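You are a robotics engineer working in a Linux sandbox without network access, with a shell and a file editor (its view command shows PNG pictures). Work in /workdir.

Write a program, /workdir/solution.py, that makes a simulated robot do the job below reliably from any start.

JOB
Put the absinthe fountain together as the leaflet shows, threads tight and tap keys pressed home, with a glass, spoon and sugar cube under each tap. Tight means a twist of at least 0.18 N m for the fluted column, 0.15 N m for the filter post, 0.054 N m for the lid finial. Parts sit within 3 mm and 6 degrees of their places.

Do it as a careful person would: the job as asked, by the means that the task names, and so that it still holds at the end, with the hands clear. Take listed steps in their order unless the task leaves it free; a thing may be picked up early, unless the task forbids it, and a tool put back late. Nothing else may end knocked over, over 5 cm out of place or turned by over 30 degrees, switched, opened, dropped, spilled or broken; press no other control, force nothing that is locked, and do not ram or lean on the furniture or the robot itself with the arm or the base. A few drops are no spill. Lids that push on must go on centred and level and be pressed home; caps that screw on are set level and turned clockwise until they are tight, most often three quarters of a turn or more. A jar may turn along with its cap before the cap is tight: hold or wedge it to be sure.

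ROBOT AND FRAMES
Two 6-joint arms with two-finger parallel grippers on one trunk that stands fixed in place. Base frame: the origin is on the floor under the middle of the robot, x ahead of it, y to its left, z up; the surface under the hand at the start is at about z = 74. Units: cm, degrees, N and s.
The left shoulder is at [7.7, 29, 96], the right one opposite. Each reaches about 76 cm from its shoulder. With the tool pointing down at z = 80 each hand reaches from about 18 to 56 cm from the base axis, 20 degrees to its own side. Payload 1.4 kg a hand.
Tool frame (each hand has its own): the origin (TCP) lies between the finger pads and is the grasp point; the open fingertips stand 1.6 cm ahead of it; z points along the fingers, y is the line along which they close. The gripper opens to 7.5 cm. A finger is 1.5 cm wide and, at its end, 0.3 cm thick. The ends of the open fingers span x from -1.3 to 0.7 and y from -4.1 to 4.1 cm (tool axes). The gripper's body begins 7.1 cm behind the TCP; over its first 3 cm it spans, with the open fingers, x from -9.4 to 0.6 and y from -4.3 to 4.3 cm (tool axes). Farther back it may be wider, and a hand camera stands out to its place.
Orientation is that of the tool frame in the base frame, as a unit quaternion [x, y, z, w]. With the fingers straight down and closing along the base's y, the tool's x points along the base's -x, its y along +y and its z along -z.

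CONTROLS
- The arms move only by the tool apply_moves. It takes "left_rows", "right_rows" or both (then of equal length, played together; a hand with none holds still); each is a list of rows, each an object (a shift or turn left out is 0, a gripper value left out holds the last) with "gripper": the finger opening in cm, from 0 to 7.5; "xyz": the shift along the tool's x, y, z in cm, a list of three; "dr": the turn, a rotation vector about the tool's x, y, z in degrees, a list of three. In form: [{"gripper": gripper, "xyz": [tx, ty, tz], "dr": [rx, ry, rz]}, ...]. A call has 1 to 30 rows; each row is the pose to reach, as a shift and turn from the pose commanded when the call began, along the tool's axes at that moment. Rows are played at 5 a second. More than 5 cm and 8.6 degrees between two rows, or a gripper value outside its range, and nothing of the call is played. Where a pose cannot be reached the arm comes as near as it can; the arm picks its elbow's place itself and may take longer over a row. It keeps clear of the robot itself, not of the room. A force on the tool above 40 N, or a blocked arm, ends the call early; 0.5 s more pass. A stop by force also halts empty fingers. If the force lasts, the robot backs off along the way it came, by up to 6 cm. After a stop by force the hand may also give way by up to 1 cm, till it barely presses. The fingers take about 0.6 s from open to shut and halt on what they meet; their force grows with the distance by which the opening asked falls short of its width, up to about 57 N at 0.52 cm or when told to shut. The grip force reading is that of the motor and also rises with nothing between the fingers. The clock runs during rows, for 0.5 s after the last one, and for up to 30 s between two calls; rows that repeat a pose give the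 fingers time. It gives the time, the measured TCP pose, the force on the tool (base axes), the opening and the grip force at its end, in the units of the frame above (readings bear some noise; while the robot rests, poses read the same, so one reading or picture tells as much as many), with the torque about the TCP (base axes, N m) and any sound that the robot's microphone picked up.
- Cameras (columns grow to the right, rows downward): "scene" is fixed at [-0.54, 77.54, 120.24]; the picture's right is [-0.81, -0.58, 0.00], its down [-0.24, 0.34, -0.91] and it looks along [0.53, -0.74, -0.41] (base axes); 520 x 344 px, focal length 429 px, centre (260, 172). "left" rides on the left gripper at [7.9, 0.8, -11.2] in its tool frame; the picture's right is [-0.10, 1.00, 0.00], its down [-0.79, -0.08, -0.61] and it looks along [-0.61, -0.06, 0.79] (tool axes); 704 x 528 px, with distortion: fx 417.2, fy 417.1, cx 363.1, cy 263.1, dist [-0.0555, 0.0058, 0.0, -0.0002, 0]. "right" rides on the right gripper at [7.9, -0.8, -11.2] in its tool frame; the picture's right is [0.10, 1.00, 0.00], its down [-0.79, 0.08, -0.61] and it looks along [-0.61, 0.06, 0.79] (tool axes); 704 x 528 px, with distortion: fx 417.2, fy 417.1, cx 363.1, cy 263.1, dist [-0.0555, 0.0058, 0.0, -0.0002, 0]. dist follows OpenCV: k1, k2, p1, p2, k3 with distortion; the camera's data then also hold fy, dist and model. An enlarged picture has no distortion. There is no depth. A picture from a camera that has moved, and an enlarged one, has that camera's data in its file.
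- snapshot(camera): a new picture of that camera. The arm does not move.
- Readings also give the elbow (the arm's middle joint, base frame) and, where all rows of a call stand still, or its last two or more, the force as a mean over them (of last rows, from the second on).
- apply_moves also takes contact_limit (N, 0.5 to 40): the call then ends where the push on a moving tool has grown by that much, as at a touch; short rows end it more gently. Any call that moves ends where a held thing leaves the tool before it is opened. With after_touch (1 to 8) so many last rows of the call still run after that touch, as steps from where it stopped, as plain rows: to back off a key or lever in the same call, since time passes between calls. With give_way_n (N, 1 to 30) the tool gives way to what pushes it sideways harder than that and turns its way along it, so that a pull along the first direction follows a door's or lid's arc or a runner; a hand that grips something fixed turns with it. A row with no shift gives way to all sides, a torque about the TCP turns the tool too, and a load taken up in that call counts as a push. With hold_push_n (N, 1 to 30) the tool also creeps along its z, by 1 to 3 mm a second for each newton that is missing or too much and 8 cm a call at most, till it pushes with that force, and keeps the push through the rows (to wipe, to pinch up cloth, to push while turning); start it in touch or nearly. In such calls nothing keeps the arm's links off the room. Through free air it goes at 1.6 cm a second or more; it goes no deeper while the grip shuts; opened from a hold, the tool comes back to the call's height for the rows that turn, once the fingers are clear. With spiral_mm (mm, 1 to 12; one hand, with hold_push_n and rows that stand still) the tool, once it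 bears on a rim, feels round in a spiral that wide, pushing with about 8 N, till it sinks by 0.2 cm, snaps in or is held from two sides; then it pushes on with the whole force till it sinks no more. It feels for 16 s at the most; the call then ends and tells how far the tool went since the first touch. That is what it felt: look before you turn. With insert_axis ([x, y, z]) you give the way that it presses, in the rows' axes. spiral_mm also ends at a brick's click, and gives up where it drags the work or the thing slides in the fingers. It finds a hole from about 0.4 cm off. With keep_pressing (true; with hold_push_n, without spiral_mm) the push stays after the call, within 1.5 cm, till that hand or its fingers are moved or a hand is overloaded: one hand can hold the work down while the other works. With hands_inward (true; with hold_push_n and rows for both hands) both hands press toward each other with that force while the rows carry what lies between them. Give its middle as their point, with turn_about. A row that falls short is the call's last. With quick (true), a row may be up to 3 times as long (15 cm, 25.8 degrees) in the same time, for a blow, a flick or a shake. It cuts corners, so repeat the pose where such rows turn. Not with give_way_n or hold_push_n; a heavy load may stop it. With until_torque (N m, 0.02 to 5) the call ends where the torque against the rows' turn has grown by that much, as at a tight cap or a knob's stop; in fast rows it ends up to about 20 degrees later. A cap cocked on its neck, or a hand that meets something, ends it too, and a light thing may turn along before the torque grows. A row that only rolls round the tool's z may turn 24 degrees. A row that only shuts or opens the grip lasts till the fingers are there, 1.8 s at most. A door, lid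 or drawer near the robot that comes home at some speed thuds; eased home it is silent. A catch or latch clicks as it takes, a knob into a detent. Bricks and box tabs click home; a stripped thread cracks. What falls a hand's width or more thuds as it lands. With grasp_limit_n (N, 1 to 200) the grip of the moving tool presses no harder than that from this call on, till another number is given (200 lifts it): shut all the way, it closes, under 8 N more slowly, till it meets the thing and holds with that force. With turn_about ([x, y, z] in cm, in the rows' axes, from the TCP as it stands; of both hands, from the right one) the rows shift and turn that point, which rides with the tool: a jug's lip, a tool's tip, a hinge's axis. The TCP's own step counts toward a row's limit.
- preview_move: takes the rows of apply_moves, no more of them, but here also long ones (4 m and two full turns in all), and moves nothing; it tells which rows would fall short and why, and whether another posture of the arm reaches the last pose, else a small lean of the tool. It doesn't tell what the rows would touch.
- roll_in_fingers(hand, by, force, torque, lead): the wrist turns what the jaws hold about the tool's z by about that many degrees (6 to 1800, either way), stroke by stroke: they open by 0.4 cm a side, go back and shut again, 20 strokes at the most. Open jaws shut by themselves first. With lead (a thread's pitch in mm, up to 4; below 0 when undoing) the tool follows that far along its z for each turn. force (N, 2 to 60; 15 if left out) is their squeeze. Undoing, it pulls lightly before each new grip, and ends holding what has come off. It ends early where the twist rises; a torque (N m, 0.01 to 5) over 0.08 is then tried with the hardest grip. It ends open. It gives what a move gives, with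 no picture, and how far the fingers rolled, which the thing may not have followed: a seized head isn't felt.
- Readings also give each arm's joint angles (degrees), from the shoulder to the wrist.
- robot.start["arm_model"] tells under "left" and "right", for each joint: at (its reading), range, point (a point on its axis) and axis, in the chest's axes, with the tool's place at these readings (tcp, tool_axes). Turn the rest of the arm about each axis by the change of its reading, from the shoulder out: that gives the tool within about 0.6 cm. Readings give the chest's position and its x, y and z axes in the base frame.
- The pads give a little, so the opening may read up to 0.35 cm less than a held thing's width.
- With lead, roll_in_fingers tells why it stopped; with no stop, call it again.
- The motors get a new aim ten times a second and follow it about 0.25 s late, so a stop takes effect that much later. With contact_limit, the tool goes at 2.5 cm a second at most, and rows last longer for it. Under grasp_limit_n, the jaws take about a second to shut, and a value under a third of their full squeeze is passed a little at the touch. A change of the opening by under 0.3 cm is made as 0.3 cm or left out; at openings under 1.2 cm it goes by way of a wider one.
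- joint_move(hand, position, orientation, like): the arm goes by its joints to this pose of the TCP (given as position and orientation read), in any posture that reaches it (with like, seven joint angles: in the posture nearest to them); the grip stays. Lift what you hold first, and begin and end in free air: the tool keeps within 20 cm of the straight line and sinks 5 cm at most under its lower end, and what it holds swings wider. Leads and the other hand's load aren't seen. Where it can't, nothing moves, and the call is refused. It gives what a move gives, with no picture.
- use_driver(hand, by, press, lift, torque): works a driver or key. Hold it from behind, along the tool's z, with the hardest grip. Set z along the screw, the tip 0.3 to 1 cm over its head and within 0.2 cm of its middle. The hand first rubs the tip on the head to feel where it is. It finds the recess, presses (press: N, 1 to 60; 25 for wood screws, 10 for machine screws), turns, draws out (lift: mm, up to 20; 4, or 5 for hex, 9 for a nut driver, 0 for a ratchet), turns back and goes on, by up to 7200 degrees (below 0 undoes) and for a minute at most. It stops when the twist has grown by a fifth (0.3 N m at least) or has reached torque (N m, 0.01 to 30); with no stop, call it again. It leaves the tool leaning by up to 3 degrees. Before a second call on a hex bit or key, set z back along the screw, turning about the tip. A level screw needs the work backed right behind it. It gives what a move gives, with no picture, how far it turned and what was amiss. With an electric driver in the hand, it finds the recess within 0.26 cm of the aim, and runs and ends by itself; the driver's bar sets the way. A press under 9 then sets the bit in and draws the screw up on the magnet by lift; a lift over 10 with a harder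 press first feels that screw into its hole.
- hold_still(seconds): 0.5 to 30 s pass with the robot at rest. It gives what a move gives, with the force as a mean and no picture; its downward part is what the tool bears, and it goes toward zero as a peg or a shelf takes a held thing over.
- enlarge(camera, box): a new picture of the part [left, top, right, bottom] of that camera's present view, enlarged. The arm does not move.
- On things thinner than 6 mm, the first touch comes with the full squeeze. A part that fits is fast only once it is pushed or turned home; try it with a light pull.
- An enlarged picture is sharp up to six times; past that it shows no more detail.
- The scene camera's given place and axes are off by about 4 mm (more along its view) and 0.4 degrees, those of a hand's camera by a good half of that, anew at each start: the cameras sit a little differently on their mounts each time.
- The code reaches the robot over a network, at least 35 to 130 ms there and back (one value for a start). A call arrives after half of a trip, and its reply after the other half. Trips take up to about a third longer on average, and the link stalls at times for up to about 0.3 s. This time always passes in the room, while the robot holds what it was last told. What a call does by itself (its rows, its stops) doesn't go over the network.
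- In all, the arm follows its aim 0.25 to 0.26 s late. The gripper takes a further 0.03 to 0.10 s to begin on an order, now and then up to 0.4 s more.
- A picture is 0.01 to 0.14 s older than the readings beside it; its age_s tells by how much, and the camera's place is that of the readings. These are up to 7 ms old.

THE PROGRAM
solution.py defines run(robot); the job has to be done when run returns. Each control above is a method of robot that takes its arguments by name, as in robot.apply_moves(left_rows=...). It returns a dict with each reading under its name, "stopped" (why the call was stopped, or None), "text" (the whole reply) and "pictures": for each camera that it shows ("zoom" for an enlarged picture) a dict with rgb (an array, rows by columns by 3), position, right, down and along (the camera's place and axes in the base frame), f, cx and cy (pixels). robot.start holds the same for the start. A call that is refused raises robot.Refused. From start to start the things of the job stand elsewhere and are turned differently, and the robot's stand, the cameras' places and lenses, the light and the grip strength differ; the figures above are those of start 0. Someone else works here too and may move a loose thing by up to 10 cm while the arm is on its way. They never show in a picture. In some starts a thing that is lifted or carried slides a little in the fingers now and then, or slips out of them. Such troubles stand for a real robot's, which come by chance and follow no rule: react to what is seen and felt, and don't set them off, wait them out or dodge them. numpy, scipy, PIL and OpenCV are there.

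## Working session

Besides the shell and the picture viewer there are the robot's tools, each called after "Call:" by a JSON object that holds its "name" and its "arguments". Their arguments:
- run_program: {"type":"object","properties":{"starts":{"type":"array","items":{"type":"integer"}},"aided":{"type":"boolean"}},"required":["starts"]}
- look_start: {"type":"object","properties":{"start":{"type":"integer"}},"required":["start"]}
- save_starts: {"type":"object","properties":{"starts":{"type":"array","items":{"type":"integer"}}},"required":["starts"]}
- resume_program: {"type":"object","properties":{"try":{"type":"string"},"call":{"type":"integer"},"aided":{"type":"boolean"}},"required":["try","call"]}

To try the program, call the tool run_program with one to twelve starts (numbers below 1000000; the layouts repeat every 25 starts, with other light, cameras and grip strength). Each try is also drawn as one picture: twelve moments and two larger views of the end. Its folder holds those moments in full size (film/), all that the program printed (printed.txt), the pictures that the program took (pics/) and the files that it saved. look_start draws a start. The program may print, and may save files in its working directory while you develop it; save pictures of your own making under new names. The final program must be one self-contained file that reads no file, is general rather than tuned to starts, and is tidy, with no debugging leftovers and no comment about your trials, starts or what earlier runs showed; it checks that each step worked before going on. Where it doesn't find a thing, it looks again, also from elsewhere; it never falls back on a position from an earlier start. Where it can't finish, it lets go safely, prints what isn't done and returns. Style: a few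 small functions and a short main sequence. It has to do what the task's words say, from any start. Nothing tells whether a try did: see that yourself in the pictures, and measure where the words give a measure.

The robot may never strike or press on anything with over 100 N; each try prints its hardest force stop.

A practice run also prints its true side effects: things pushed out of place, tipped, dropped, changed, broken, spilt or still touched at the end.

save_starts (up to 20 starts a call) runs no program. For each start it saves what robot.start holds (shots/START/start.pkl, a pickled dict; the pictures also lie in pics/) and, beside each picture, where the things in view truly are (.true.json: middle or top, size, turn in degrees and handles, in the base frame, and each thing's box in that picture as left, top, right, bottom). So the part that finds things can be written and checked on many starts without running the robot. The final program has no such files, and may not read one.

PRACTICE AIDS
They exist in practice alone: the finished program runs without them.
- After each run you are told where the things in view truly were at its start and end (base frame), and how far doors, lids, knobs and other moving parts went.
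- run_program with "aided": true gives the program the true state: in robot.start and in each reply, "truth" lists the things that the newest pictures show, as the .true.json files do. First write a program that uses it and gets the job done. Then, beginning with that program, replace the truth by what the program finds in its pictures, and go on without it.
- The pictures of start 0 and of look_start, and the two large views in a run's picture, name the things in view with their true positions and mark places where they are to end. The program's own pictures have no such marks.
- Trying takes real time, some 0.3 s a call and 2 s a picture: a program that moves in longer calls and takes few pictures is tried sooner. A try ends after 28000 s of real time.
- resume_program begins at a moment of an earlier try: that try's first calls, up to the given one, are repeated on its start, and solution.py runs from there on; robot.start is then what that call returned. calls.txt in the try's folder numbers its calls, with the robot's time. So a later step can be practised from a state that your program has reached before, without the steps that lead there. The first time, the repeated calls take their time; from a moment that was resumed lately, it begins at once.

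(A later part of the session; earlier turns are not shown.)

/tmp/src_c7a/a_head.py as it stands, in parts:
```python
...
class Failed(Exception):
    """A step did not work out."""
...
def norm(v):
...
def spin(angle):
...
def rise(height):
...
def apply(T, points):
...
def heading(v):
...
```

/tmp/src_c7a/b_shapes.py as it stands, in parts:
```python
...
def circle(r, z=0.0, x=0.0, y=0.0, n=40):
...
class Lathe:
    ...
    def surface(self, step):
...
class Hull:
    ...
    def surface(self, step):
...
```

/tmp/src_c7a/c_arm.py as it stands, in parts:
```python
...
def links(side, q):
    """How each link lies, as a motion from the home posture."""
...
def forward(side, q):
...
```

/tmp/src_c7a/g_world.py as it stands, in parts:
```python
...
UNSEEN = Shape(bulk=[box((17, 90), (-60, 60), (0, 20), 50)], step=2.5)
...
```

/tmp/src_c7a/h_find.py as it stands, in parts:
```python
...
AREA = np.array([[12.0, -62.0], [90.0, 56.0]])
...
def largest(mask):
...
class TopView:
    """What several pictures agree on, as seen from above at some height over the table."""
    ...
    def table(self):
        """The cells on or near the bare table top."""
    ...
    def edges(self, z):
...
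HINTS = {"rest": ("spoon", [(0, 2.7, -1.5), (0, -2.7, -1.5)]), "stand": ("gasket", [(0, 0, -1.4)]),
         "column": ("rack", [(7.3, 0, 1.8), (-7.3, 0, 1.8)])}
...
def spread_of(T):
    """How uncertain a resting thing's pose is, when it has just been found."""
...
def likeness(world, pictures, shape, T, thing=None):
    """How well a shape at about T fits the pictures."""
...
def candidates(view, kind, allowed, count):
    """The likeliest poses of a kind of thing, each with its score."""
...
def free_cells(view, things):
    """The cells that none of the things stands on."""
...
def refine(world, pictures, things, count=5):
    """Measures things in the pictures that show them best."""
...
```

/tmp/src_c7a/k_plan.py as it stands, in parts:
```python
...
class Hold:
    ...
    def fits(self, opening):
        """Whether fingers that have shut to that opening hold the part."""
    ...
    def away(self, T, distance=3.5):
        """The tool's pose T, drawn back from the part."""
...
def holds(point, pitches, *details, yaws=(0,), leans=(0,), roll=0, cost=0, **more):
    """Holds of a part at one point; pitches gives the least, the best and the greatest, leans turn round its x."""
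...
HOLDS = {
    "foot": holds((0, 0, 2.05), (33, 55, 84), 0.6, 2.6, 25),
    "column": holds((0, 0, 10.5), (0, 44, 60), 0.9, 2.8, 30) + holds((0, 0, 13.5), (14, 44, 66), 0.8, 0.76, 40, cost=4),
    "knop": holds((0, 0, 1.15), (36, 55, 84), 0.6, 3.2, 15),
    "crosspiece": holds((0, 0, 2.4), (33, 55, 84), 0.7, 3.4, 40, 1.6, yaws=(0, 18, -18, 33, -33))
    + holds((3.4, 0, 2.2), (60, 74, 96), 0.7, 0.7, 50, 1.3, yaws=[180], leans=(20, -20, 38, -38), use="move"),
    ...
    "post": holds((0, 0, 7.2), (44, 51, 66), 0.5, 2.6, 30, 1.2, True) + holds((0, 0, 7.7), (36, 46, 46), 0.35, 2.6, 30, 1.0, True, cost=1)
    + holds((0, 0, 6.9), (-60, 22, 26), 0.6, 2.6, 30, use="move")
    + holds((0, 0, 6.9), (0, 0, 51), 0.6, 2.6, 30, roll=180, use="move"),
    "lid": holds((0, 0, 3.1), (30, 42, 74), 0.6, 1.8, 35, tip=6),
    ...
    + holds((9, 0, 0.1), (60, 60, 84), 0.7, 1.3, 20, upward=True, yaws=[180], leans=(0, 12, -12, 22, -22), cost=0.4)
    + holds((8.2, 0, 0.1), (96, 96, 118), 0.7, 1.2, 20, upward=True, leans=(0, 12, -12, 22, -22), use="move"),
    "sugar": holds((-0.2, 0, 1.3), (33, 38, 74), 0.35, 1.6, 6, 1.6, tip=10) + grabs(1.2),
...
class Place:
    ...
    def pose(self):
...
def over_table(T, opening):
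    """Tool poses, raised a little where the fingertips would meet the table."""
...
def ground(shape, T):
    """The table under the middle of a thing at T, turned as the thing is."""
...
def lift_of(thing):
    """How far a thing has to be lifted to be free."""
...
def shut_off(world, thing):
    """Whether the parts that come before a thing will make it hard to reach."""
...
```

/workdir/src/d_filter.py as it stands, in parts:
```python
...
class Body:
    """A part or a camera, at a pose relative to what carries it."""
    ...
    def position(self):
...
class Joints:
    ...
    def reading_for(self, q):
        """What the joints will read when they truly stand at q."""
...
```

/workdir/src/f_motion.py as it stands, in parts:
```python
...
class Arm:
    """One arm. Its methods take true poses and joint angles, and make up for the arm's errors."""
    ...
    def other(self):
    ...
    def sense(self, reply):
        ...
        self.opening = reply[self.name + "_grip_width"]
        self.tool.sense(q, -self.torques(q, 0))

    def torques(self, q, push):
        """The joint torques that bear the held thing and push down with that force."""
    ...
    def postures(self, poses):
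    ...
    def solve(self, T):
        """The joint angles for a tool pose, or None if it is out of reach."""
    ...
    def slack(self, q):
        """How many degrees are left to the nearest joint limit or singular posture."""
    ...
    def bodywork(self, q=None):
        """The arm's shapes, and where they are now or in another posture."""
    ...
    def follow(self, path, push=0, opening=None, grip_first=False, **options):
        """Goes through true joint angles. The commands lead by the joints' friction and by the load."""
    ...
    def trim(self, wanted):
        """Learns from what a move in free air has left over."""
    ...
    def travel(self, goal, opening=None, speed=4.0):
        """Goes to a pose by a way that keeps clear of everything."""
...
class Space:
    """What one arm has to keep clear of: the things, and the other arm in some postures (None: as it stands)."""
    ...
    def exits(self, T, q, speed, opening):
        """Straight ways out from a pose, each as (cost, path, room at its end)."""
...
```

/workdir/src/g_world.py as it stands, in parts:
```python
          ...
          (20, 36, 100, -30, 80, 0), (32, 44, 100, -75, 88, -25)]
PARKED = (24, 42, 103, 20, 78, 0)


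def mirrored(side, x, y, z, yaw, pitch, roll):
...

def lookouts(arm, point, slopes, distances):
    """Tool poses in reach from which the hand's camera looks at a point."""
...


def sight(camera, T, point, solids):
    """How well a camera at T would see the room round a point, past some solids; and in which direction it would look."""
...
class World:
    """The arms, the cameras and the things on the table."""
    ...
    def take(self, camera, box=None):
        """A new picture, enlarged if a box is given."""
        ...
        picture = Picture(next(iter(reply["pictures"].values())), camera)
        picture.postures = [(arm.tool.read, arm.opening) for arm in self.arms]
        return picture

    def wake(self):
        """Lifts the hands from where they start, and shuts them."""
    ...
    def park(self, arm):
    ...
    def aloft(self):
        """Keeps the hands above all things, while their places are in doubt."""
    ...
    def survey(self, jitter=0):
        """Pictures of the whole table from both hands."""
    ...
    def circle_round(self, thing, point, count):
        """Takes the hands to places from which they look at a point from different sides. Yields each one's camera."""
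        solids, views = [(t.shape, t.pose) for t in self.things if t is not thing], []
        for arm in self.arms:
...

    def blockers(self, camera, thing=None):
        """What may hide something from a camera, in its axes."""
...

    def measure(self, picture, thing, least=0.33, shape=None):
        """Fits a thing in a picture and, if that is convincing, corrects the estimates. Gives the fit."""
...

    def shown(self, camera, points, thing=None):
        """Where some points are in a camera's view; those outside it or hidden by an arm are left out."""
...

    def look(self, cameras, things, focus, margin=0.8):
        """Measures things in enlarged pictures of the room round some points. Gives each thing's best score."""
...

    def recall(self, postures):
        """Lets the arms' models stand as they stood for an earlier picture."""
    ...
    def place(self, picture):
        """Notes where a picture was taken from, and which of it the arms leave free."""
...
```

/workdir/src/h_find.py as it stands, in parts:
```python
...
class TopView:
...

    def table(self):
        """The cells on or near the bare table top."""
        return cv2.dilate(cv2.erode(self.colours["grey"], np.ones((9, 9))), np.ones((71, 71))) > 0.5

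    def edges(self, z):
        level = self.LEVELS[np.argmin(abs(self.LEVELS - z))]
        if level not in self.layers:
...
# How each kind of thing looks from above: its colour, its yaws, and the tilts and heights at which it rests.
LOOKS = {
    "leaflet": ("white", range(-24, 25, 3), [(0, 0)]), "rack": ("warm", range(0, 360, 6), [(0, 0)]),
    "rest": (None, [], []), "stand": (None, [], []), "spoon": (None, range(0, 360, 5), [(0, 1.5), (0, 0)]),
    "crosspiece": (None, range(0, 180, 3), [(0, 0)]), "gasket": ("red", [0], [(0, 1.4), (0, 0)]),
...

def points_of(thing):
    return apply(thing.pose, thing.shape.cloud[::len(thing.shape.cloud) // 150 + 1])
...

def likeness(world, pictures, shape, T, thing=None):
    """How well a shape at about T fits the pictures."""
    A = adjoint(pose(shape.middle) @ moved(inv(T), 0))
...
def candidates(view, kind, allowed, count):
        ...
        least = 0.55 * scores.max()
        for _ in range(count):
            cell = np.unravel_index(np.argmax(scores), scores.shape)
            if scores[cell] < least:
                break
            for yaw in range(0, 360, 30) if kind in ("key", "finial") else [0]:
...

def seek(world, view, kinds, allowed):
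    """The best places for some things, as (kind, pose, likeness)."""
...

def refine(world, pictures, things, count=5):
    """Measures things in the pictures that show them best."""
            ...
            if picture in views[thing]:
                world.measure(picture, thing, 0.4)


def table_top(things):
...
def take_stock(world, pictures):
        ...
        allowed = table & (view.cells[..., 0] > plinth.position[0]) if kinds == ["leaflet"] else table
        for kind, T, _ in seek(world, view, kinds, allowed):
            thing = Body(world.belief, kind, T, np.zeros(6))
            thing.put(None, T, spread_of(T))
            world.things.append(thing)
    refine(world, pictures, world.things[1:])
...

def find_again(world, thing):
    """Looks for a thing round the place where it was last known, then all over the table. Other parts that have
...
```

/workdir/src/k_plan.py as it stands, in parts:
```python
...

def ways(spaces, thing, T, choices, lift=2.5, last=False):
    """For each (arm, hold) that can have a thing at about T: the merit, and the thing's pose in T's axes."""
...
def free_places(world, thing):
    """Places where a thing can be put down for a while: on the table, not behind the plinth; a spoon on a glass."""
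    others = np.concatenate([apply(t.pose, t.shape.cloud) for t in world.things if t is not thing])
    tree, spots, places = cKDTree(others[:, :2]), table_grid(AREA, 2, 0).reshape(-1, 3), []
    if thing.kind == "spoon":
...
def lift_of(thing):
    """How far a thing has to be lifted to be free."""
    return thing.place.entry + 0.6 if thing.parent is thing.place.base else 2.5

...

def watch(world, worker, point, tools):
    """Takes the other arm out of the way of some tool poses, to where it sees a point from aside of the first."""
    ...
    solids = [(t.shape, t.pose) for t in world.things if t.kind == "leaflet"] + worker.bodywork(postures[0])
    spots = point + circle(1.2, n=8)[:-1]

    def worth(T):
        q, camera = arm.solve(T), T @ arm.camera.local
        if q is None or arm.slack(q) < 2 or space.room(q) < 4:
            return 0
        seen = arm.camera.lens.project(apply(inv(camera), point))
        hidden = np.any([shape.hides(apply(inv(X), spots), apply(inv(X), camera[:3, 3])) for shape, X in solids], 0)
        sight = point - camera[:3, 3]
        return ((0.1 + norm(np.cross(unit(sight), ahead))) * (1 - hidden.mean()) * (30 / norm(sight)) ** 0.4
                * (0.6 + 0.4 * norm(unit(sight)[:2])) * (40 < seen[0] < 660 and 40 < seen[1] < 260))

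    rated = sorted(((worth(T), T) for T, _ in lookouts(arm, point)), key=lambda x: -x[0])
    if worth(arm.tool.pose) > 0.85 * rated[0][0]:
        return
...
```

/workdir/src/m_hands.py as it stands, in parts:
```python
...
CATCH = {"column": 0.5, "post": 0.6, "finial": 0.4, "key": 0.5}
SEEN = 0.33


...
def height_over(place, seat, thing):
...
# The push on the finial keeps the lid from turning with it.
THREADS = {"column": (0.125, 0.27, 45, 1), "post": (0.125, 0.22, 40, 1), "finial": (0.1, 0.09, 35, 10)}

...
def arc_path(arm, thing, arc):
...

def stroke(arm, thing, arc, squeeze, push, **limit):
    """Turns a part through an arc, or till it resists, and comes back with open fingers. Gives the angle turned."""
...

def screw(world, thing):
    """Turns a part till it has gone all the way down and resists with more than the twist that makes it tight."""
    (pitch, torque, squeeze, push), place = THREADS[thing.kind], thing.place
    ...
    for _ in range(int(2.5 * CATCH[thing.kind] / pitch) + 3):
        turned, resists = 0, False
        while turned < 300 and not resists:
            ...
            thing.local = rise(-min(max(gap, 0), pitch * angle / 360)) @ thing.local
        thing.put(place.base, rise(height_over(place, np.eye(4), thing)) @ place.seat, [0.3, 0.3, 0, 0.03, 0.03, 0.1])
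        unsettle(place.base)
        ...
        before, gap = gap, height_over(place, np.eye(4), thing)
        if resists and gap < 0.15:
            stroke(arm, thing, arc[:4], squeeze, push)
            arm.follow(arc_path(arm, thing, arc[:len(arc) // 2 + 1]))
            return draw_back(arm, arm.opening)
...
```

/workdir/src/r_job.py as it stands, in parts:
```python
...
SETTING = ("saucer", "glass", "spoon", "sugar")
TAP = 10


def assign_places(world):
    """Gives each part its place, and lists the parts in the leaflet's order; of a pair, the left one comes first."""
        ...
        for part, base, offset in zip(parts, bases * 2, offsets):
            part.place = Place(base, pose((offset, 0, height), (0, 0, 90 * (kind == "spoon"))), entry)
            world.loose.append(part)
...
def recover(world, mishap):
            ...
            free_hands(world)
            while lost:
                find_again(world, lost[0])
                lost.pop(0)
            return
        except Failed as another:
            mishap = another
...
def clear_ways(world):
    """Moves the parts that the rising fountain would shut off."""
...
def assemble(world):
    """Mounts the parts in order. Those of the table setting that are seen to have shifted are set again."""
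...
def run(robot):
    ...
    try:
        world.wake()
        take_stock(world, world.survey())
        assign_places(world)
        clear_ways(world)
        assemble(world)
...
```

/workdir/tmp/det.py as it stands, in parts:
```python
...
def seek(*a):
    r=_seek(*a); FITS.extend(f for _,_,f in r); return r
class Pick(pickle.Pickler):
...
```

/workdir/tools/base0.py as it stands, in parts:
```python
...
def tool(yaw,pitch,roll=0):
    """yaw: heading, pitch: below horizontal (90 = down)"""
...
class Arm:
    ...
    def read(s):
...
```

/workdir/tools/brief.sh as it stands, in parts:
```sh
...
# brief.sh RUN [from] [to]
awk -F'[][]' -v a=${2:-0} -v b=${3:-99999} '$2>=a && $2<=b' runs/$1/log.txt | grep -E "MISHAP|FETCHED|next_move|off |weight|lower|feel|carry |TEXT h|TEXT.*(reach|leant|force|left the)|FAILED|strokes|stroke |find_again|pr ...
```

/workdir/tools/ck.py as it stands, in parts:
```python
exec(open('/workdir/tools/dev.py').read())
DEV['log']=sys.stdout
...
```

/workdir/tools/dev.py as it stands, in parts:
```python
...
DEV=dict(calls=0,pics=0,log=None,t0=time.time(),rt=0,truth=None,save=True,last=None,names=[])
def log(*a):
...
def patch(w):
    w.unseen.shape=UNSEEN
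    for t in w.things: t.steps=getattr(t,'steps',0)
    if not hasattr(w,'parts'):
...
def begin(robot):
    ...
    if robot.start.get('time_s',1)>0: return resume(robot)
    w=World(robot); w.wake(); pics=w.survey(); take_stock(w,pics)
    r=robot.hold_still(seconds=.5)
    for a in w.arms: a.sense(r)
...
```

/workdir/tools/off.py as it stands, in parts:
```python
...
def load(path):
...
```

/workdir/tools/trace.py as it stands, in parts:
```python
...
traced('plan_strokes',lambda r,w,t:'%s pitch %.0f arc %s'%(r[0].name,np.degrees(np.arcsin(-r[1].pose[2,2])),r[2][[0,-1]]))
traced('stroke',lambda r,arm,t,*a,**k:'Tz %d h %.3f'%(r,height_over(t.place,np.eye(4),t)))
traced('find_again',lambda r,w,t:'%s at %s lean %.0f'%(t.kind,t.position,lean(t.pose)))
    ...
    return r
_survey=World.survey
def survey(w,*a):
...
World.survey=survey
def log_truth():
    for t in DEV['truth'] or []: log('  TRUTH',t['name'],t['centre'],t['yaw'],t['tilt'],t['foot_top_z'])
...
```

```bash
cd /workdir; cat > tools/ed.py <<'E'
def sub(f,a,b):
    f='/workdir/'+f; s=open(f).read(); assert s.count(a)==1,(f,a,s.count(a)); open(f,'w').write(s.replace(a,b))
def cut(f,a,b,new):
    f='/workdir/'+f; s=open(f).read(); i=s.index(a); j=s.index(b,i) if b else len(s); open(f,'w').write(s[:i]+new+s[j:])
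E
python3 - <<'E'
exec(open('/workdir/tools/ed.py').read())
cut('src/g_world.py','        solids, views = [(t.shape','    def blockers','''        solids, views, chosen = [(t.shape, t.pose) for t in self.things if t is not thing], [], []
        for arm in self.arms:
            space = Space(arm, postures=())
            for T in lookouts(arm, point, (15, 28, 40, 52, 64), (32, 40, 48, 56)):
                if space.room(arm.solve(T)) > 2:
                    worth, ray = sight(arm.camera, T @ arm.camera.local, point, solids)
                    views.append([worth * (0.1 - ray[2]) ** 2 * RNG.uniform(0.8, 1), ray, arm, T])
        for _ in range(count if views else 0):
            _, ray, arm, T = max(views, key=lambda view: view[0])
            chosen.append((arm, T))
            for view in views:
                view[0] *= min(1, 1.5 * norm(view[1] - ray))
        for arm, T in sorted(chosen, key=lambda view: (view[0].side, view[1][1, 3])):
            with contextlib.suppress(Failed):
                self.park(arm.other)
                arm.travel(T, 0)
                yield arm.camera

''')
cut('src/g_world.py','    def look(self','    def recall','''    def close_up(self, camera, focus, margin=0.8):
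        """An enlarged picture of the room round some points, or None if the camera sees too few of them."""
        (pixels, depths), size = self.shown(camera, focus), camera.lens.size
        if len(pixels) > 0.2 * len(focus):
            share = np.clip(((np.ptp(pixels, axis=0) + 2 * margin * camera.lens.f / depths.mean()) / size).max(), 0.14, 1)
            corner = np.clip((pixels.min(0) + pixels.max(0) - share * size) / 2, 0, size * (1 - share))
            return self.take(camera, [int(v) for v in np.r_[corner, corner + share * size]])

    def look(self, cameras, things, focus):
        """Measures things in enlarged pictures. Gives each thing's best score."""
        scores = dict.fromkeys(things, 0.0)
        for picture in filter(None, (self.close_up(camera, focus) for camera in cameras)):
            for thing in things:
                scores[thing] = max(scores[thing], self.measure(picture, thing).score)
        return scores

''')
sub('src/g_world.py','def shown(self, camera, points, thing=None):','def shown(self, camera, points):')
sub('src/g_world.py','least=0.33,','least=SEEN,')
sub('src/g_world.py','PARKED = (24, 42, 103, 20, 78, 0)\n','PARKED = (24, 42, 103, 20, 78, 0)\nSEEN = 0.33  # the least score of a convincing fit\n')
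sub('src/m_hands.py','SEEN = 0.33\n','')
# ---- watch
cut('src/k_plan.py','def lookouts','def watch','')
cut('src/k_plan.py','    spots = point + circle','    if worth(arm.tool.pose)','''
    def worth(T):
        q = arm.solve(T)
        if q is None or space.room(q) < 4:
            return 0
        seen, ray = sight(arm.camera, T @ arm.camera.local, point, solids)
        return seen * (0.1 + norm(np.cross(ray, ahead))) * (0.6 + 0.4 * norm(ray[:2]))

    rated = sorted(((worth(T), T) for T in lookouts(arm, point, (12, 25, 40), (26, 34, 42))), key=lambda x: -x[0])
''')
sub('src/k_plan.py','if worth(arm.tool.pose) > 0.85 * rated[0][0]:','if rated and worth(arm.tool.pose) > 0.85 * rated[0][0]:')
# ---- finding
cut('src/h_find.py','    def table(self)','    def edges(self','''    def table(self):
        """The cells in the rectangle round the bare table top."""
        bare = largest(cv2.erode(self.colours["grey"], np.ones((5, 5))) > 0.3)
        return np.outer(*(cv2.dilate(np.uint8(bare.any(k)), np.ones((21, 1))) for k in (1, 0))) > 0

''')
sub('src/h_find.py','''LOOKS = {
    "leaflet"''','''LOOKS = {
    "plinth": ("green", range(30, 151, 2), [(0, 0)]),
    "leaflet"''')
sub('src/h_find.py','''        for _ in range(count):
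            cell = np.unravel_index(np.argmax(scores), scores.shape)
            if scores[cell] < least:
''','''        for rank in range(count + 1):
            cell = np.unravel_index(np.argmax(scores), scores.shape)
            if scores[cell] < least and rank >= count:
''')
cut('src/h_find.py','def seek(','def refine','''def seek(world, view, kinds, allowed, lost=None):
    """The likely places of some things, as (kind, pose, likeness): the best first, and no two at one spot."""
    others = [t for t in world.things if lost not in lineage(t) and t.kind != {"spoon": "rest", "gasket": "stand"}.get(kinds[0])]
    allowed = allowed & free_cells(view, others)
    options = [(score, kind, T) for kind in set(kinds) for score, T in candidates(view, kind, allowed, len(kinds))]
    clue, offsets = HINTS.get(kinds[0], (None, []))
    options += [(0.2, kinds[0], t.pose @ pose(p)) for t in world.things if t.kind == clue for p in offsets]
    rated = [(likeness(view.pictures, SHAPES[kind], T, others), score, kind, T) for score, kind, T in options]
    spots, wanted = [], list(kinds) * (3 if lost else 1)
    for fit, score, kind, T in sorted(rated, key=lambda x: -x[0] - 0.5 * x[1]):
        middle = apply(T, SHAPES[kind].middle)
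        if kind in wanted and all(norm(middle - spot) > 2 for spot in spots):
            wanted.remove(kind)
            spots.append(middle)
            yield kind, T, fit


''')
sub('src/h_find.py','''def likeness(world, pictures, shape, T, thing=None):
    """How well a shape at about T fits the pictures."""''','''def likeness(pictures, shape, T, others):
    """How well a shape at about T, among other things, fits the pictures."""''')
sub('src/h_find.py','for t in world.things if t is not thing]\n        scores','for t in others]\n        scores')
sub('src/h_find.py','''def points_of(thing):''','''def lineage(thing):
    """A thing and all that it rides on."""
    return [thing] + (lineage(thing.parent) if thing.parent else [])


def points_of(thing):''')
sub('src/h_find.py','''        for kind, T, _ in seek(world, view, kinds, allowed):
            thing = Body(world.belief, kind, T, np.zeros(6))
            thing.put(None, T, spread_of(T))
''','''        for kind, T, fit in list(seek(world, view, kinds, allowed)):
            thing = Body(world.belief, kind, T, np.zeros(6))
            thing.put(None, T, spread_of(T))
            thing.doubtful = fit < 0.36
''')
cut('src/h_find.py','def find_again',None,'''def is_there(world, thing):
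    """Whether a thing is seen to be where it is believed to be, in enlarged pictures from two new sides."""
    cameras = world.circle_round(thing, apply(thing.pose, thing.shape.middle), 2)
    scores = [world.look([camera], [thing], points_of(thing))[thing] for camera in cameras]
    return max(scores, default=0) > SEEN + 0.12 * (not thing.shape.clear)


def find_again(world, thing):
    """Looks for a thing round the place where it was last known, then all over the table."""
    if thing.parent and is_there(world, thing):
        return
    spot = ground(thing.shape, thing.pose)[:3, 3]
    room = np.concatenate([spot + circle(r, z, n=12) for r in (5, 12) for z in (0, thing.shape.middle[2] * 2)])
    for near in (True, False, False):
        pictures = (list(filter(None, (world.close_up(camera, room) for camera in world.circle_round(thing, spot, 5))))
                    if near else world.survey(1))
        for picture in pictures:
            world.place(picture)
        view = TopView(pictures, spot[:2] + np.array([[-1], [1]]) * (13 + thing.shape.radius) if near else AREA)
        for _, T, _ in seek(world, view, [thing.kind], near or view.table(), thing):
            thing.put(None, T, spread_of(T))
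            refine(world, pictures, [thing])
            if is_there(world, thing):
                return
    raise Failed(f"can't find the {thing.kind}")
''')
# ---- job
sub('src/r_job.py','''            while lost:
                find_again(world, lost[0])
                lost.pop(0)
''','''            while lost:
                with world.aloft():
                    find_again(world, lost[0])
                lost.pop(0)
''')
sub('src/r_job.py','''        world.wake()
        take_stock(world, world.survey())
        assign_places(world)
''','''        find_things(world)
        assign_places(world)
''')
sub('src/r_job.py','''def assign_places(world):''','''def find_things(world):
    """Finds all the things, and makes sure of the parts that were not clear."""
    world.wake()
    with world.aloft():
        take_stock(world, world.survey())
        for thing in world.things[1:]:
            if thing.kind in HOLDS and thing.doubtful and not is_there(world, thing):
                find_again(world, thing)


def assign_places(world):''')
sub('src/r_job.py','''pose((offset, 0, height), (0, 0, 90 * (kind == "spoon")))''','''pose((offset, 0, height), (0, 0, YAWS.get(kind, 0)))''')
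sub('src/r_job.py','''TAP = 10
''','''TAP = 10
# Spoons lie across the plinth. The crosspiece is set ahead by the little that tightening the post drags it.
YAWS = {"spoon": 90, "crosspiece": 1.2}
''')
# ---- screwing
sub('src/m_hands.py','"column": (0.125, 0.27, 45, 1), "post": (0.125, 0.22, 40, 1)','"column": (0.125, 0.3, 52, 1), "post": (0.125, 0.18, 36, 1)')
cut('src/m_hands.py','def stroke(','def screw','''def stroke(arm, thing, arc, pitch, torque, squeeze, push):
    """Turns a part through an arc, or till it resists, and comes back with open fingers. Gives whether it resisted."""
    path, end, resists = arc_path(arm, thing, arc), len(arc) - 1, False
    arm.follow(path[:1], push, 0, True, grasp_limit_n=squeeze)
    if not arm.hold.fits(arm.opening):
        raise Failed(f"missed the {thing.kind}")
    try:
        arm.follow(path[1:] + path[-1:] * 2, [push] * end + [0, 0], until_torque=torque)
    except Resisted:
        end, resists = np.argmin(np.linalg.norm(path - arm.tool.angles, axis=1)), True
    arm.follow(path[end::-1] + path[:1], 0, arm.hold.width + 0.8, True)
    arm.trim(path[0])
    gap = height_over(thing.place, np.eye(4), thing)
    thing.local = rise(-np.clip(gap, 0, pitch * (arc[0] - arc[end]) / 360)) @ thing.local
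    return resists


''')
cut('src/m_hands.py','        turned, resists = 0, False','        thing.put(place.base','''        resists = any(stroke(arm, thing, arc, pitch, torque, squeeze, push) for _ in range(1 + 299 // (arc[0] - arc[-1])))
''')
sub('src/m_hands.py','''        if resists and gap < 0.15:
            stroke(arm, thing, arc[:4], squeeze, push)
''','''        if resists and gap < 0.25 and stroke(arm, thing, arc[:6], pitch, torque, squeeze, push):
''')
sub('src/m_hands.py','till it has gone all the way down and resists with more than the twist that makes it tight.','till it has gone all the way down and twice resists with more than the twist that makes it tight.')
sub('src/k_plan.py','''    return thing.place.entry + 0.6 if thing.parent is thing.place.base else 2.5''','''    return thing.place.entry + 0.6 if thing.parent is thing.place.base else 2.2 if thing.kind in ("column", "gasket") else 1.3''')
sub('src/k_plan.py','choices, lift=2.5, last=False','choices, lift=2.0, last=False')
# ---- dev
sub('tools/dev.py','''    w=World(robot); w.wake(); pics=w.survey(); take_stock(w,pics)
''','''    w=World(robot); find_things(w)
''')
sub('tools/dev.py','    w.unseen.shape=UNSEEN\n','    w.wary=False\n')
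sub('tools/trace.py',"""lambda r,arm,t,*a,**k:'Tz %d h %.3f'%(r,""","""lambda r,arm,t,*a,**k:'Tz %d h %.3f'%(r,""")
cut('tools/trace.py','_survey=World.survey','def log_truth','''traced('is_there',lambda r,w,t:'%s %s %s'%(t.kind,r,t.position))
_TopView=TopView; _take_stock=take_stock; _seek=seek
def dump(name,obj):
    import types
    m=sys.modules.setdefault(World.__module__,types.ModuleType(World.__module__))
    for c in(World,Arm,Body,Joints,Filter,Picture,Place,Hold,Hull,Move): setattr(m,c.__name__,c)
    with open(name,'wb') as f: Pick(f).dump(obj)
def take_stock(w,pics):
    import fcntl,gc,ctypes
    if isinstance(w.robot,Rec): dump('first.pkl',(w,pics))
    with open('/tmp/stock%d.lock'%(os.getpid()%2),'w') as f:
        fcntl.flock(f,fcntl.LOCK_EX); _take_stock(w,pics); pics.clear(); gc.collect(); ctypes.CDLL('libc.so.6').malloc_trim(0)
def seek(w,view,kinds,allowed,lost=None):
    if lost and isinstance(w.robot,Rec): dump('again_%d.pkl'%DEV['calls'],(w,view.pictures,view.area,lost))
    for k,T,fit in _seek(w,view,kinds,allowed,lost):
        if lost or fit<.36: log('seek',k,T[:3,3],'%.2f'%fit,len(view.pictures))
        yield k,T,fit
''')
sub('tools/brief.sh','find_again|','find_again|is_there|seek|')
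E
grep -n "def ground" -A3 src/*.py; grep -n "thing.parent\b" src/h_find.py; python3 -c "exec(open('/workdir/tools/dev.py').read()); print('ok')"
```

```text
src/k_plan.py:113:def ground(shape, T):
src/k_plan.py-114-    """The table under the middle of a thing at T, turned as the thing is."""
src/k_plan.py-115-    return pose((*apply(T, shape.middle)[:2], TABLE), (0, 0, heading(T[:3, 2 if lean(T) > 30 else 0])))
src/k_plan.py-116-
185:    return [thing] + (lineage(thing.parent) if thing.parent else [])
306:    if thing.parent and is_there(world, thing):
ok
```

```bash
cd /workdir; export OMP_NUM_THREADS=1 OPENBLAS_NUM_THREADS=1; python3 - <<'E'
exec(open('/workdir/tools/ed.py').read())
sub('src/h_find.py','SEEN + 0.12 * (not','SEEN + 0.07 * (not')
sub('src/f_motion.py','''        self.tool.sense(q, -self.torques(q, 0))
''','''        self.tool.sense(q, -self.torques(q, 0))
        self.state = q, self.opening
''')
sub('src/g_world.py','[(arm.tool.read, arm.opening) for arm in self.arms]','[arm.state for arm in self.arms]')
sub('src/h_find.py','''                world.measure(picture, thing, 0.4)
''','''                world.measure(picture, thing, 0.4)
    world.recall([arm.state for arm in world.arms])
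''')
sub('tools/dev.py','    w.wary=False\n','    w.wary=False\n    for a in w.arms: a.state=(a.tool.read,a.opening)\n')
E
cat > tools/sim.py <<'E'
# offline whole job with ideal arms and eyes: sim.py LAYOUT..
exec(open('/workdir/tools/lib.py').read())
import traceback
OUT=[]; V=os.environ.get('V')
def say(*a):
    OUT.append(' '.join(map(str,a)))
    if V: print(*a,flush=True)
class Unp(pickle.Unpickler):
    def persistent_load(s,k): return None if k=='robot' else SHAPES.get(k)
    def find_class(s,m,n): return globals()[n] if n in ('World','Arm','Body','Joints','Filter','Picture','Place','Hold','Hull','Move') else super().find_class(m,n)
def jump(arm,q,opening=None):
    for _ in range(2): arm.tool.sense(arm.tool.reading_for(q))
    if opening is not None: arm.opening=arm.hold.width if opening==0 and arm.hold else opening
    arm.state=(arm.tool.read,arm.opening); return {'text':'snap'}
Arm.follow=lambda arm,path,push=0,opening=None,*a,**k:jump(arm,path[-1],opening)
Arm.grip=lambda arm,opening,*a,**k:jump(arm,arm.tool.angles,opening)
Arm.trim=lambda *a:None
def look(w,cameras,things,focus):
    ok=any(len(w.shown(c,focus)[0])>.2*len(focus) for c in cameras)
    return dict.fromkeys(things,1.*ok)
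World.look=look
def stroke(arm,thing,arc,*a):
    arc_path(arm,thing,arc); thing.local=thing.place.seat.copy(); return True
def find_again(w,thing):
    n=len(list(w.circle_round(thing,ground(thing.shape,thing.pose)[:3,3],5)))
    if n<5: say('views',n)
    if thing.parent is None: G=ground(thing.shape,thing.pose); thing.local=G@pose((*RNG.normal(0,.6,2),0),(0,0,RNG.normal(0,float(os.environ.get('YAW',20)))))@inv(G)@thing.local
_carry=carry
def carry(w,p):
    tag='%s:%s%s'%(p.thing.kind[:4],p.arm.name[0],'G' if p.hold.use=='grab' else '%.0f'%np.degrees(np.arcsin(-p.hold.pose[2,2])))+('/%.0f'%p.merit)+('' if p.place is p.thing.place else '>')
    if V or p.merit<-2.5 or p.place is not p.thing.place: say(tag)
    w.tag=tag; _carry(w,p)
_recover=recover
def recover(w,m):
    if 'rolled' not in str(m): say('!!',getattr(w,'tag',''),m,'/'.join(f.name for f in traceback.extract_tb(m.__traceback__)[2:] if f.name!='carry'),';')
    _recover(w,m)
_print=print
def print(*a,**k):
    if a[0]!='Trouble:': _print(*a,**k)
def world_of(s):
    w=Unp(open(f'/workdir/tmp/world{s}.pkl','rb')).load(); w.wary=False
    if s==15: c=[t for t in w.things if t.kind=='column'][0]; r=[t for t in w.things if t.kind=='rack'][0]; c.local=r.pose@pose((-7.3,0,1.8))
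    for a in w.arms: jump(a,a.solve(mirrored(a.side,*PARKED)),0)
    assign_places(w); return w
def go(s):
    OUT.clear(); t=time.time(); w=world_of(s)
    try: clear_ways(w); say('|'); assemble(w); [w.park(a) for a in w.arms]; res='OK'
    except Failed as e: res='FAILED %s'%e; pickle.dump([(t.kind,t.pose) for t in w.things],open(f'/workdir/tmp/fail{s}.pkl','wb'))
    o=[k+('x%d'%n if n>1 else '') for k,n in((k,len(list(g))) for k,g in itertools.groupby(OUT))]
    print(s,res,'%.0fs'%(time.time()-t),' '.join(o)[:900],flush=True); return w
if __name__=='__main__':
    if os.environ.get('SEED'): RNG=np.random.default_rng(int(os.environ['SEED']))
    for s in map(int,sys.argv[1:]): go(s)
E
(python3 tmp/det.py 0 1 2 3 4 5 6 7 8 34 > tmp/p1.txt 2>&1 &  python3 tmp/det.py 10 11 12 13 14 15 16 42 18 19 > tmp/p2.txt 2>&1; wait); cat tmp/p1.txt tmp/p2.txt | cut -c1-12 | tr '\n' ';'; grep -o "[a-z]* [0-9.]*/[1-9][0-9.]*" tmp/p1.txt tmp/p2.txt; tail -3 tmp/p1.txt
```

```text
0 25s 1 ;Traceback (m;  File "/wor;    cv2.imwr;            ;  File "/wor;    h=max(i.;ValueError: ;10 25s 1 ;Traceback (m;  File "/wor;    cv2.imwr;            ;  File "/wor;    h=max(i.;ValueError: ;  File "/workdir/tools/rect.py", line 33, in hcat
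    h=max(i.shape[0] for i in ims); return np.hstack([np.pad(i,((0,h-i.shape[0]),(0,4),(0,0))) for i in ims])
ValueError: max() iterable argument is empty
```

```bash
cd /workdir; export OMP_NUM_THREADS=1 OPENBLAS_NUM_THREADS=1; sed -i 's/r=_seek(\*a);/r=list(_seek(*a));/' tmp/det.py; (python3 tmp/det.py 0 1 2 3 4 5 6 7 8 34 > tmp/p1.txt 2>&1 &  python3 tmp/det.py 10 11 12 13 14 15 16 42 18 19 > tmp/p2.txt 2>&1; wait); cat tmp/p1.txt tmp/p2.txt | cut -c1-10 | tr '\n' ';'; grep -o "[a-z]* [0-9.]*/[1-9][0-9.]*" tmp/p1.txt tmp/p2.txt; tail -1 tmp/p1.txt
```

```text
0 25s 24  ;1 25s 24  ;2 25s 24  ;3 24s 24  ;4 25s 24  ;5 24s 24  ;6 25s 24  ;7 25s 24  ;8 24s 24  ;34 26s 24 ;10 26s 24 ;11 25s 24 ;12 24s 24 ;13 24s 24 ;14 24s 24 ;15 24s 24 ;16 26s 24 ;42 25s 24 ;18 26s 24 ;19 26s 24 ;tmp/p2.txt:colum 0.25/58.5
34 26s 24  rest 0.40 stand 0.38 cross 0.48/0.1 post 0.51 sauce 0.49/0.2 glass 0.47/0.2 glass 0.42/0.3 finia 0.45 key 0.33 key 0.30
```

```bash
cd /workdir; export OMP_NUM_THREADS=1 OPENBLAS_NUM_THREADS=1; (timeout 570 python3 tools/sim.py 0 1 2 3 4 5 6 7 8 9 > tmp/p1.txt 2>&1 &  timeout 570 python3 tools/sim.py 10 11 12 13 14 15 16 17 18 19 > tmp/p2.txt 2>&1; wait); cat tmp/p1.txt tmp/p2.txt
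```

```text
0 OK 95s suga:l46/-2> | post:l18/-5> glas:r22/-2> fini:rG/-4> glas:r22/-2> spoo:r66/-2> suga:rG/-9>
1 OK 42s | post:l22/-6> key:lG/-4> spoo:r84/-2>x2
2 OK 60s | post:l33/-4> key:rG/-4> sauc:r40/-3 suga:l38/-3
3 OK 100s | post:l33/-4> key:lG/-5> spoo:r84/-2> !! spoo:r84/-2> found no free way pick/reach_for/travel/route ; spoo:r72/-2> !! spoo:r72/-2> found no free way pick/reach_for/travel/route ; spoo:r84/-0> !! spoo:r84/-0> found no free way pick/reach_for/travel/route ; spoo:r62/-1> !! spoo:r62/-1> found no free way pick/reach_for/travel/route ; spoo:r62/-1> !! spoo:r62/-1> found no free way pick/reach_for/travel/route ; spoo:r62/0> !! spoo:r62/0> found no free way pick/reach_for/travel/route ; spoo:r72/0> !! spoo:r72/0> found no free way pick/reach_for/travel/route ; spoo:r72/0> !! spoo:r72/0> found no free way pick/reach_for/travel/route ; spoo:r84/-0> !! spoo:r84/-0> found no free way pick/reach_for/travel/route ; spoo:r84/-1> !! spoo:r84/-1> found no free way pick/reach_for/travel/route ; spoo:r84/-0> !! spoo:r84/-0> found no free way pick/reach_for/travel/route ; spoo:r62/-1> suga:r40/-3
4 FAILED found no room for the spoon 85s post:l33/-5> | colu:r42/-5 cros:r65/-3> fini:lG/-4> key:l-25/-5> spoo:r67/-3> !! spoo:r67/-3> found no free way deliver/insert/travel/route ;
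5 OK 87s | suga:r55/-3> post:l22/-3> key:lG/-4> suga:r40/-3 suga:r74/-4>
10 OK 67s | post:l22/-2> fini:rG/-3> key:lG/-4> key:rG/-4>
11 OK 47s post:l26/-3> suga:rG/-5> | key:lG/-4> spoo:r84/-3>
12 OK 95s | post:l22/-2> fini:rG/-4> fini:rG/-3> key:l-25/-4> spoo:r84/-2> suga:rG/-5>
13 OK 86s | post:r-0/-4> post:r22/-2> fini:rG/-4> key:l-25/-3> key:r-10/-3> spoo:r84/-2> suga:l40/-3>
14 FAILED gave up on the spoon 9s !!  found no way to move the spoon next_move ;x16
15 FAILED gave up on the post 21s !!  found no way to move the post next_move ;x16
16 OK 91s knop:r42/-4> | cros:l65/-3> post:l26/-3> key:lG/-4> key:r-10/-3> sauc:r46/-3> spoo:r84/-2> suga:r38/-3
17 OK 74s | post:r22/-3> fini:rG/-3> key:rG/-5>
18 OK 75s | post:l26/-4> fini:lG/-4> key:lG/-4>x2 suga:r40/-3
```

```bash
cd /workdir; export OMP_NUM_THREADS=1 OPENBLAS_NUM_THREADS=1; (python3 tools/sim.py 6 7 8 9 19 > tmp/p1.txt 2>&1 &) ; cat > tools/why.py <<'E'
def why(w,arm,q,opening,touching=()):
    fr=arm.shoulder.pose@links(arm.side,q); T=fr[-1]@HOME_TOOL; res=[]
    fing=np.concatenate([(FINGER_BALLS+(0,opening/2,0,0))*(1,s,1,1) for s in(1,-1)])
    G=dict(fing=(T,fing),palm=(T,PALM_BALLS),l2=(fr[2],LINK_BALLS[2]),l3=(fr[3],LINK_BALLS[3]))
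    if arm.held: G['load']=(T,np.pad(apply(arm.held.local,arm.held.shape.cloud),((0,0),(0,1))))
    for n,(X,b) in G.items():
        P=apply(X,b[:,:3])
        for t in w.things:
            if t is arm.held or t in touching and n in('fing','load'): continue
            res.append(((cKDTree(apply(t.pose,t.shape.cloud)).query(P)[0]-b[:,3]).min(),n,t.kind))
        res.append(((cKDTree(np.concatenate([apply(a.shoulder.pose,MOUNT.cloud) for a in w.arms])).query(P)[0]-b[:,3]).min(),n,'mount'))
        res.append(((cKDTree(np.concatenate([apply(X,s.cloud) for s,X in arm.other.bodywork()])).query(P)[0]-b[:,3]).min(),n,'other'))
        res+=[((SLAB.gap(P)+.5-b[:,3]).min(),n,'slab'),((TRUNK.gap(P)-b[:,3]).min(),n,'trunk')]
        if n not in('fing','load'): res.append(((P[:,2]-TABLE-b[:,3]).min(),n,'table'))
    res.append((SLAB.gap(apply(arm.origin@forward(arm.side,q-arm.tool.offsets),np.r_[fing,PALM_BALLS][:,:3])).min()-.7,'hand','guard'))
    return ' '.join('%s-%s %.1f'%(n,k,d) for d,n,k in sorted(res)[:3])
def explain(w,th,T,base=None,last=False,n=3):
    res=[]
    for arm in w.arms:
        sp=Space(arm,touching=[th,base or th.parent],postures=())
        for hold in HOLDS[th.kind]:
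            if last and hold.use!='fit': continue
            for turn in range(0,360,PERIODS.get(th.kind,8)):
                op=hold.width+.9 if last else hold.opening; X=over_table((ground(th.shape,T) if hold.use=='grab' else T@spin(turn))@hold.pose,op)
                Xs=[X,hold.away(X),rise(th.place.entry+.5 if last else lift_of(th))@X]; q=arm.postures(np.array(Xs)); sl=arm.slack(q)
                if sl.min()>1: r=[sp.room(a,[o]) for a,o in zip(q,(op,op,hold.width))]; k=np.argmin(r); res.append((min(r),sl.min(),arm,Xs[k],q[k],hold,k,op))
                elif sl.min()>-12: k=sl.argmin(); res.append((-1+sl.min()/10,sl.min(),arm,Xs[k],q[k],hold,k,op))
                if hold.use=='grab': break
    print(th.kind,T[:3,3],'head %.0f'%heading(ground(th.shape,T)[:3,0]))
    for r,sl,arm,X,q,hold,k,op in sorted(res,key=lambda x:-x[0])[:n]:
        print('   ',arm.name,hold.use,'k%d pitch %.0f head %.0f slack %.0f room %.2f'%(k,np.degrees(np.arcsin(-X[2,2])),heading(X[:,2]),sl,r),q.round(),why(w,arm,q,op,[th,base or th.parent]))
def draw(w,name,extra=()):
    ims=[]
    pts=[(apply(t.pose,t.shape.cloud),(90,90,90)) for t in w.things]+[(SLAB.surface(2),(200,200,200))]
    for a,col in zip(w.arms,((255,0,0),(0,0,255))): pts+=[(apply(T,s.cloud),col) for s,T in a.bodywork()]
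    for a,q in extra: pts+=[(apply(T,s.cloud),(0,160,0)) for s,T in a.bodywork(q)]
    for f,size in((lambda p:np.c_[50-p[:,1],85-p[:,0]],(510,660)),(lambda p:np.c_[p[:,0],135-p[:,2]],(390,510))):
        im=np.full((*size,3),255,np.uint8)
        for P,col in pts:
            u=(f(P)*6).astype(int); u=u[(u>=0).all(1)&(u<size[::-1]).all(1)]; im[u[:,1],u[:,0]]=col
        ims.append(im)
    cv2.imwrite(name,hcat(ims))
E
cat > tmp/y1.py <<'E'
__name__='x'; exec(open('/workdir/tools/sim.py').read()); exec(open('/workdir/tools/why.py').read())
for s,k in((14,'spoon'),(15,'post')):
    w=world_of(s)
    for th in w.things:
        if th.kind==k: explain(w,th,th.pose)
    print([t.kind for t in w.parts if shut_off(w,t)])
    draw(w,f'tmp/y{s}.png')
cv2.imwrite('tmp/a.png',np.hstack([cv2.imread(f'tmp/y{s}.png')[:,:660] for s in(14,15)]))
E
python3 tmp/y1.py
```

```text
spoon [ 24.94 -20.5   75.49] head -96
    right fit k0 pitch 84 head 80 slack 17 room 2.01 [  9.   7. 156.  15.  84. -75.] hand-guard 2.3 fing-spoon 2.8 palm-slab 3.5
    right fit k0 pitch 74 head 83 slack 16 room 1.89 [ -1.   6. 157.  16.  74. -85.] hand-guard 2.1 fing-spoon 2.7 palm-slab 3.3
    right fit k0 pitch 66 head 84 slack 17 room 1.81 [ -9.   7. 157.  18.  66. -94.] hand-guard 2.0 fing-spoon 2.7 palm-slab 3.2
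spoon [ 19.57 -19.97  75.51] head -96
    right fit k1 pitch 67 head 159 slack 26 room -0.66 [  8.  10. 146.  45.  79. -77.] hand-guard -0.7 fing-slab 1.2 palm-slab 1.6
    right fit k1 pitch 58 head 125 slack 24 room -0.67 [ -9.  10. 146.  47.  68. -93.] hand-guard -0.7 palm-slab 0.7 fing-slab 0.8
    right fit k1 pitch 63 head 137 slack 25 room -0.67 [ -1.   9. 146.  46.  73. -86.] hand-guard -0.7 fing-slab 1.0 palm-slab 1.2
['spoon']
post [19.86 27.82 75.33] head -103
    left move k0 pitch 57 head -142 slack 26 room -0.35 [ 19.  21. 143.  36.  62. -84.] palm-column -0.4 hand-guard -0.1 l3-column -0.0
    left move k1 pitch 60 head 167 slack 25 room -0.38 [ 16.  25. 130.  56.  88.  92.] palm-column -0.4 fing-column 0.1 hand-guard 1.0
    left move k0 pitch 59 head 152 slack 20 room -0.43 [ 22.  29. 134.  48.  93.  98.] palm-column -0.3 hand-guard -0.1 fing-column -0.1
['post', 'sugar']
```

View /workdir/tmp/a.png

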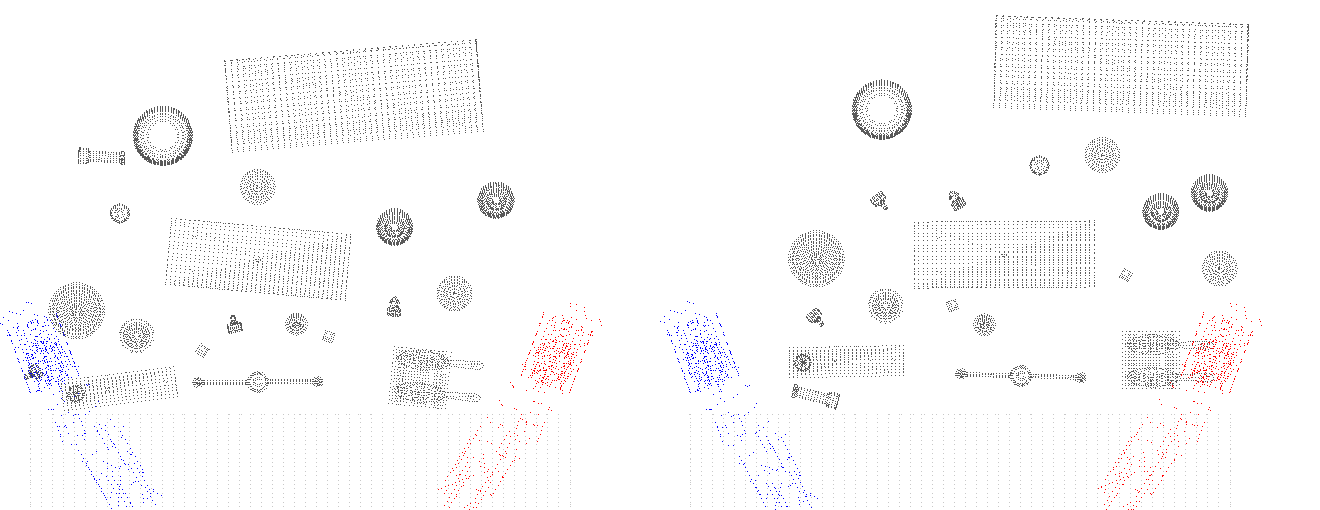

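```bash
cd /workdir; export OMP_NUM_THREADS=1 OPENBLAS_NUM_THREADS=1; python3 - <<'E'
exec(open('/workdir/tools/ed.py').read())
sub('src/k_plan.py','''holds((8.2, 0, 0.1), (96, 96, 118), 0.7, 1.2, 20, upward=True, leans=(0, 12, -12, 22, -22), use="move")''',
 '''holds((8.2, 0, 0.1), (74, 96, 118), 0.7, 1.2, 20, 1.3, leans=(0, 12, -12, 24, -24, 34, -34), use="move")''')
sub('src/k_plan.py','''(-60, 22, 26), 0.6, 2.6, 30, use="move")''','''(-60, 22, 26), 0.6, 2.6, 30, 1.3, use="move")''')
sub('src/k_plan.py','''(0, 0, 51), 0.6, 2.6, 30, roll=180, use="move")''','''(0, 0, 51), 0.6, 2.6, 30, 1.3, roll=180, use="move")''')
E
cat > tmp/y1.py <<'E'
__name__='x'; exec(open('/workdir/tools/sim.py').read()); exec(open('/workdir/tools/why.py').read())
for s,k in((14,'spoon'),(15,'post')):
    w=world_of(s); w.things=[t for t in w.things if t.kind!='column']
    for th in w.things:
        if th.kind==k and th.position[0]<22: explain(w,th,th.pose,n=4)
E
python3 tmp/y1.py; cat tmp/p1.txt; python3 -c "
import json
for t in json.load(open('/workdir/shots/15/pics/000_scene.true.json'))['things']:
    if 'column' in t['name'] or 'lid' in t['name']: print(t)"
```

```text
spoon [ 19.57 -19.97  75.51] head -96
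    right move k0 pitch 56 head -175 slack 23 room 0.80 [ -4.  31. 137.  47.  96.  91.] hand-guard 0.8 fing-spoon 1.5 fing-slab 2.2
    right move k0 pitch 53 head -158 slack 16 room 0.77 [  4.  32. 136.  49. 101.  98.] hand-guard 0.8 fing-spoon 1.3 fing-slab 2.2
    right move k0 pitch 61 head -150 slack 13 room 0.62 [  5.  22. 145.  41. 102. 100.] hand-guard 0.6 palm-slab 1.8 fing-spoon 2.1
    right move k0 pitch 56 head 164 slack 29 room 0.50 [-14.  32. 138.  45.  89.  83.] hand-guard 0.5 fing-spoon 1.6 palm-slab 1.7
post [19.86 27.82 75.33] head -103
    left move k0 pitch 49 head -131 slack 16 room 0.33 [ 11.  23. 143.  38.  56. -93.] hand-guard 0.3 fing-rack 0.8 fing-slab 1.1
    left move k0 pitch 58 head -173 slack 31 room 0.28 [ 30.  29. 134.  45.  72. -76.] hand-guard 0.3 fing-rack 0.6 fing-slab 0.8
    left move k0 pitch 57 head -142 slack 26 room 0.26 [ 19.  21. 143.  36.  62. -84.] hand-guard 0.3 fing-slab 0.9 fing-rack 0.9
    left move k0 pitch 60 head 167 slack 25 room 0.21 [ 17.  30. 136.  46.  88.  92.] hand-guard 0.2 fing-rack 0.8 fing-slab 1.2
{'name': 'domed lid', 'centre': [42.5, 24.0, 76.2], 'size': [9.3, 9.3, 4.4], 'yaw': -89.0, 'tilt': 0, 'foot_top_z': [74.0, 78.4], 'box': [164, 152, 197, 172]}
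{'name': 'fluted column', 'centre': [36.0, 26.7, 76.5], 'size': [2.8, 2.8, 17.6], 'yaw': -87.0, 'tilt': 94, 'foot_top_z': [74.5, 78.5], 'box': [122, 154, 185, 167]}
```

```bash
cd /workdir; export OMP_NUM_THREADS=1 OPENBLAS_NUM_THREADS=1; cat > tmp/y2.py <<'E'
__name__='x'; exec(open('/workdir/tools/sim.py').read()); exec(open('/workdir/tools/why.py').read())
_route=Space.route
def route(sp,goal,speed):
    try: return _route(sp,goal,speed)
    except Failed as e:
        arm=sp.arm; w=arm.world; q=arm.solve(goal)
        if sys._getframe(2).f_code.co_name in('watch','park','circle_round'): raise
        print('ROUTE',e,arm.name,w.tag,'goal',goal[:3,3],q)
        for n,T,p,o in(('start',arm.tool.pose,arm.tool.angles,sp.openings[0]),('end',goal,q,sp.openings[-1])):
            print(' ',n,why(w,arm,p,o),[(round(c),round(float(r),1)) for c,_,r in sp.exits(T,p,4,o)])
        draw(w,'tmp/y%s.png'%sys.argv[1],[(arm,q)]); raise SystemExit
Space.route=route
go(int(sys.argv[1]))
E
python3 tmp/y2.py 3; python3 tmp/y2.py 4; cat tmp/p1.txt
```

```text
ROUTE found no free way right spoo:r84/-2> goal [ 28.6  -41.64  80.56] [-36.48  20.58 126.08  37.01  85.34  54.1 ]
  start fing-other 0.0 l3-other 0.1 palm-other 0.5 [(0, 0.0), (3, -0.0), (12, 0.3)]
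  end fing-spoon 3.2 fing-spoon 4.6 fing-rest 5.6 [(0, 3.2), (3, 5.0), (7, 5.0), (12, 5.0), (19, 5.0), (5, 5.0), (5, 3.2), (10, 5.0), (10, 3.2), (14, 5.0), (16, 5.0), (10, 5.0)]
4 OK 89s post:l26/-4> | colu:r42/-5 cros:r65/-3> fini:lG/-4> key:l-25/-5> !! key:l-25/-5> found no free way watch/park/travel/route/route ; key:lG/-5> spoo:r65/-4> suga:l40/-3
6 OK 109s cros:r52/-7> | post:r-0/-4> post:r22/-2> fini:lG/-4> key:lG/-5> !! key:l18/-1 found no free way press_home/reach_for/travel/route ;x5 spoo:r77/-3> spoo:r84/-2> suga:r66/-5>
7 OK 61s | post:l22/-2> fini:rG/-4> key:rG/-4> spoo:r58/-3
```

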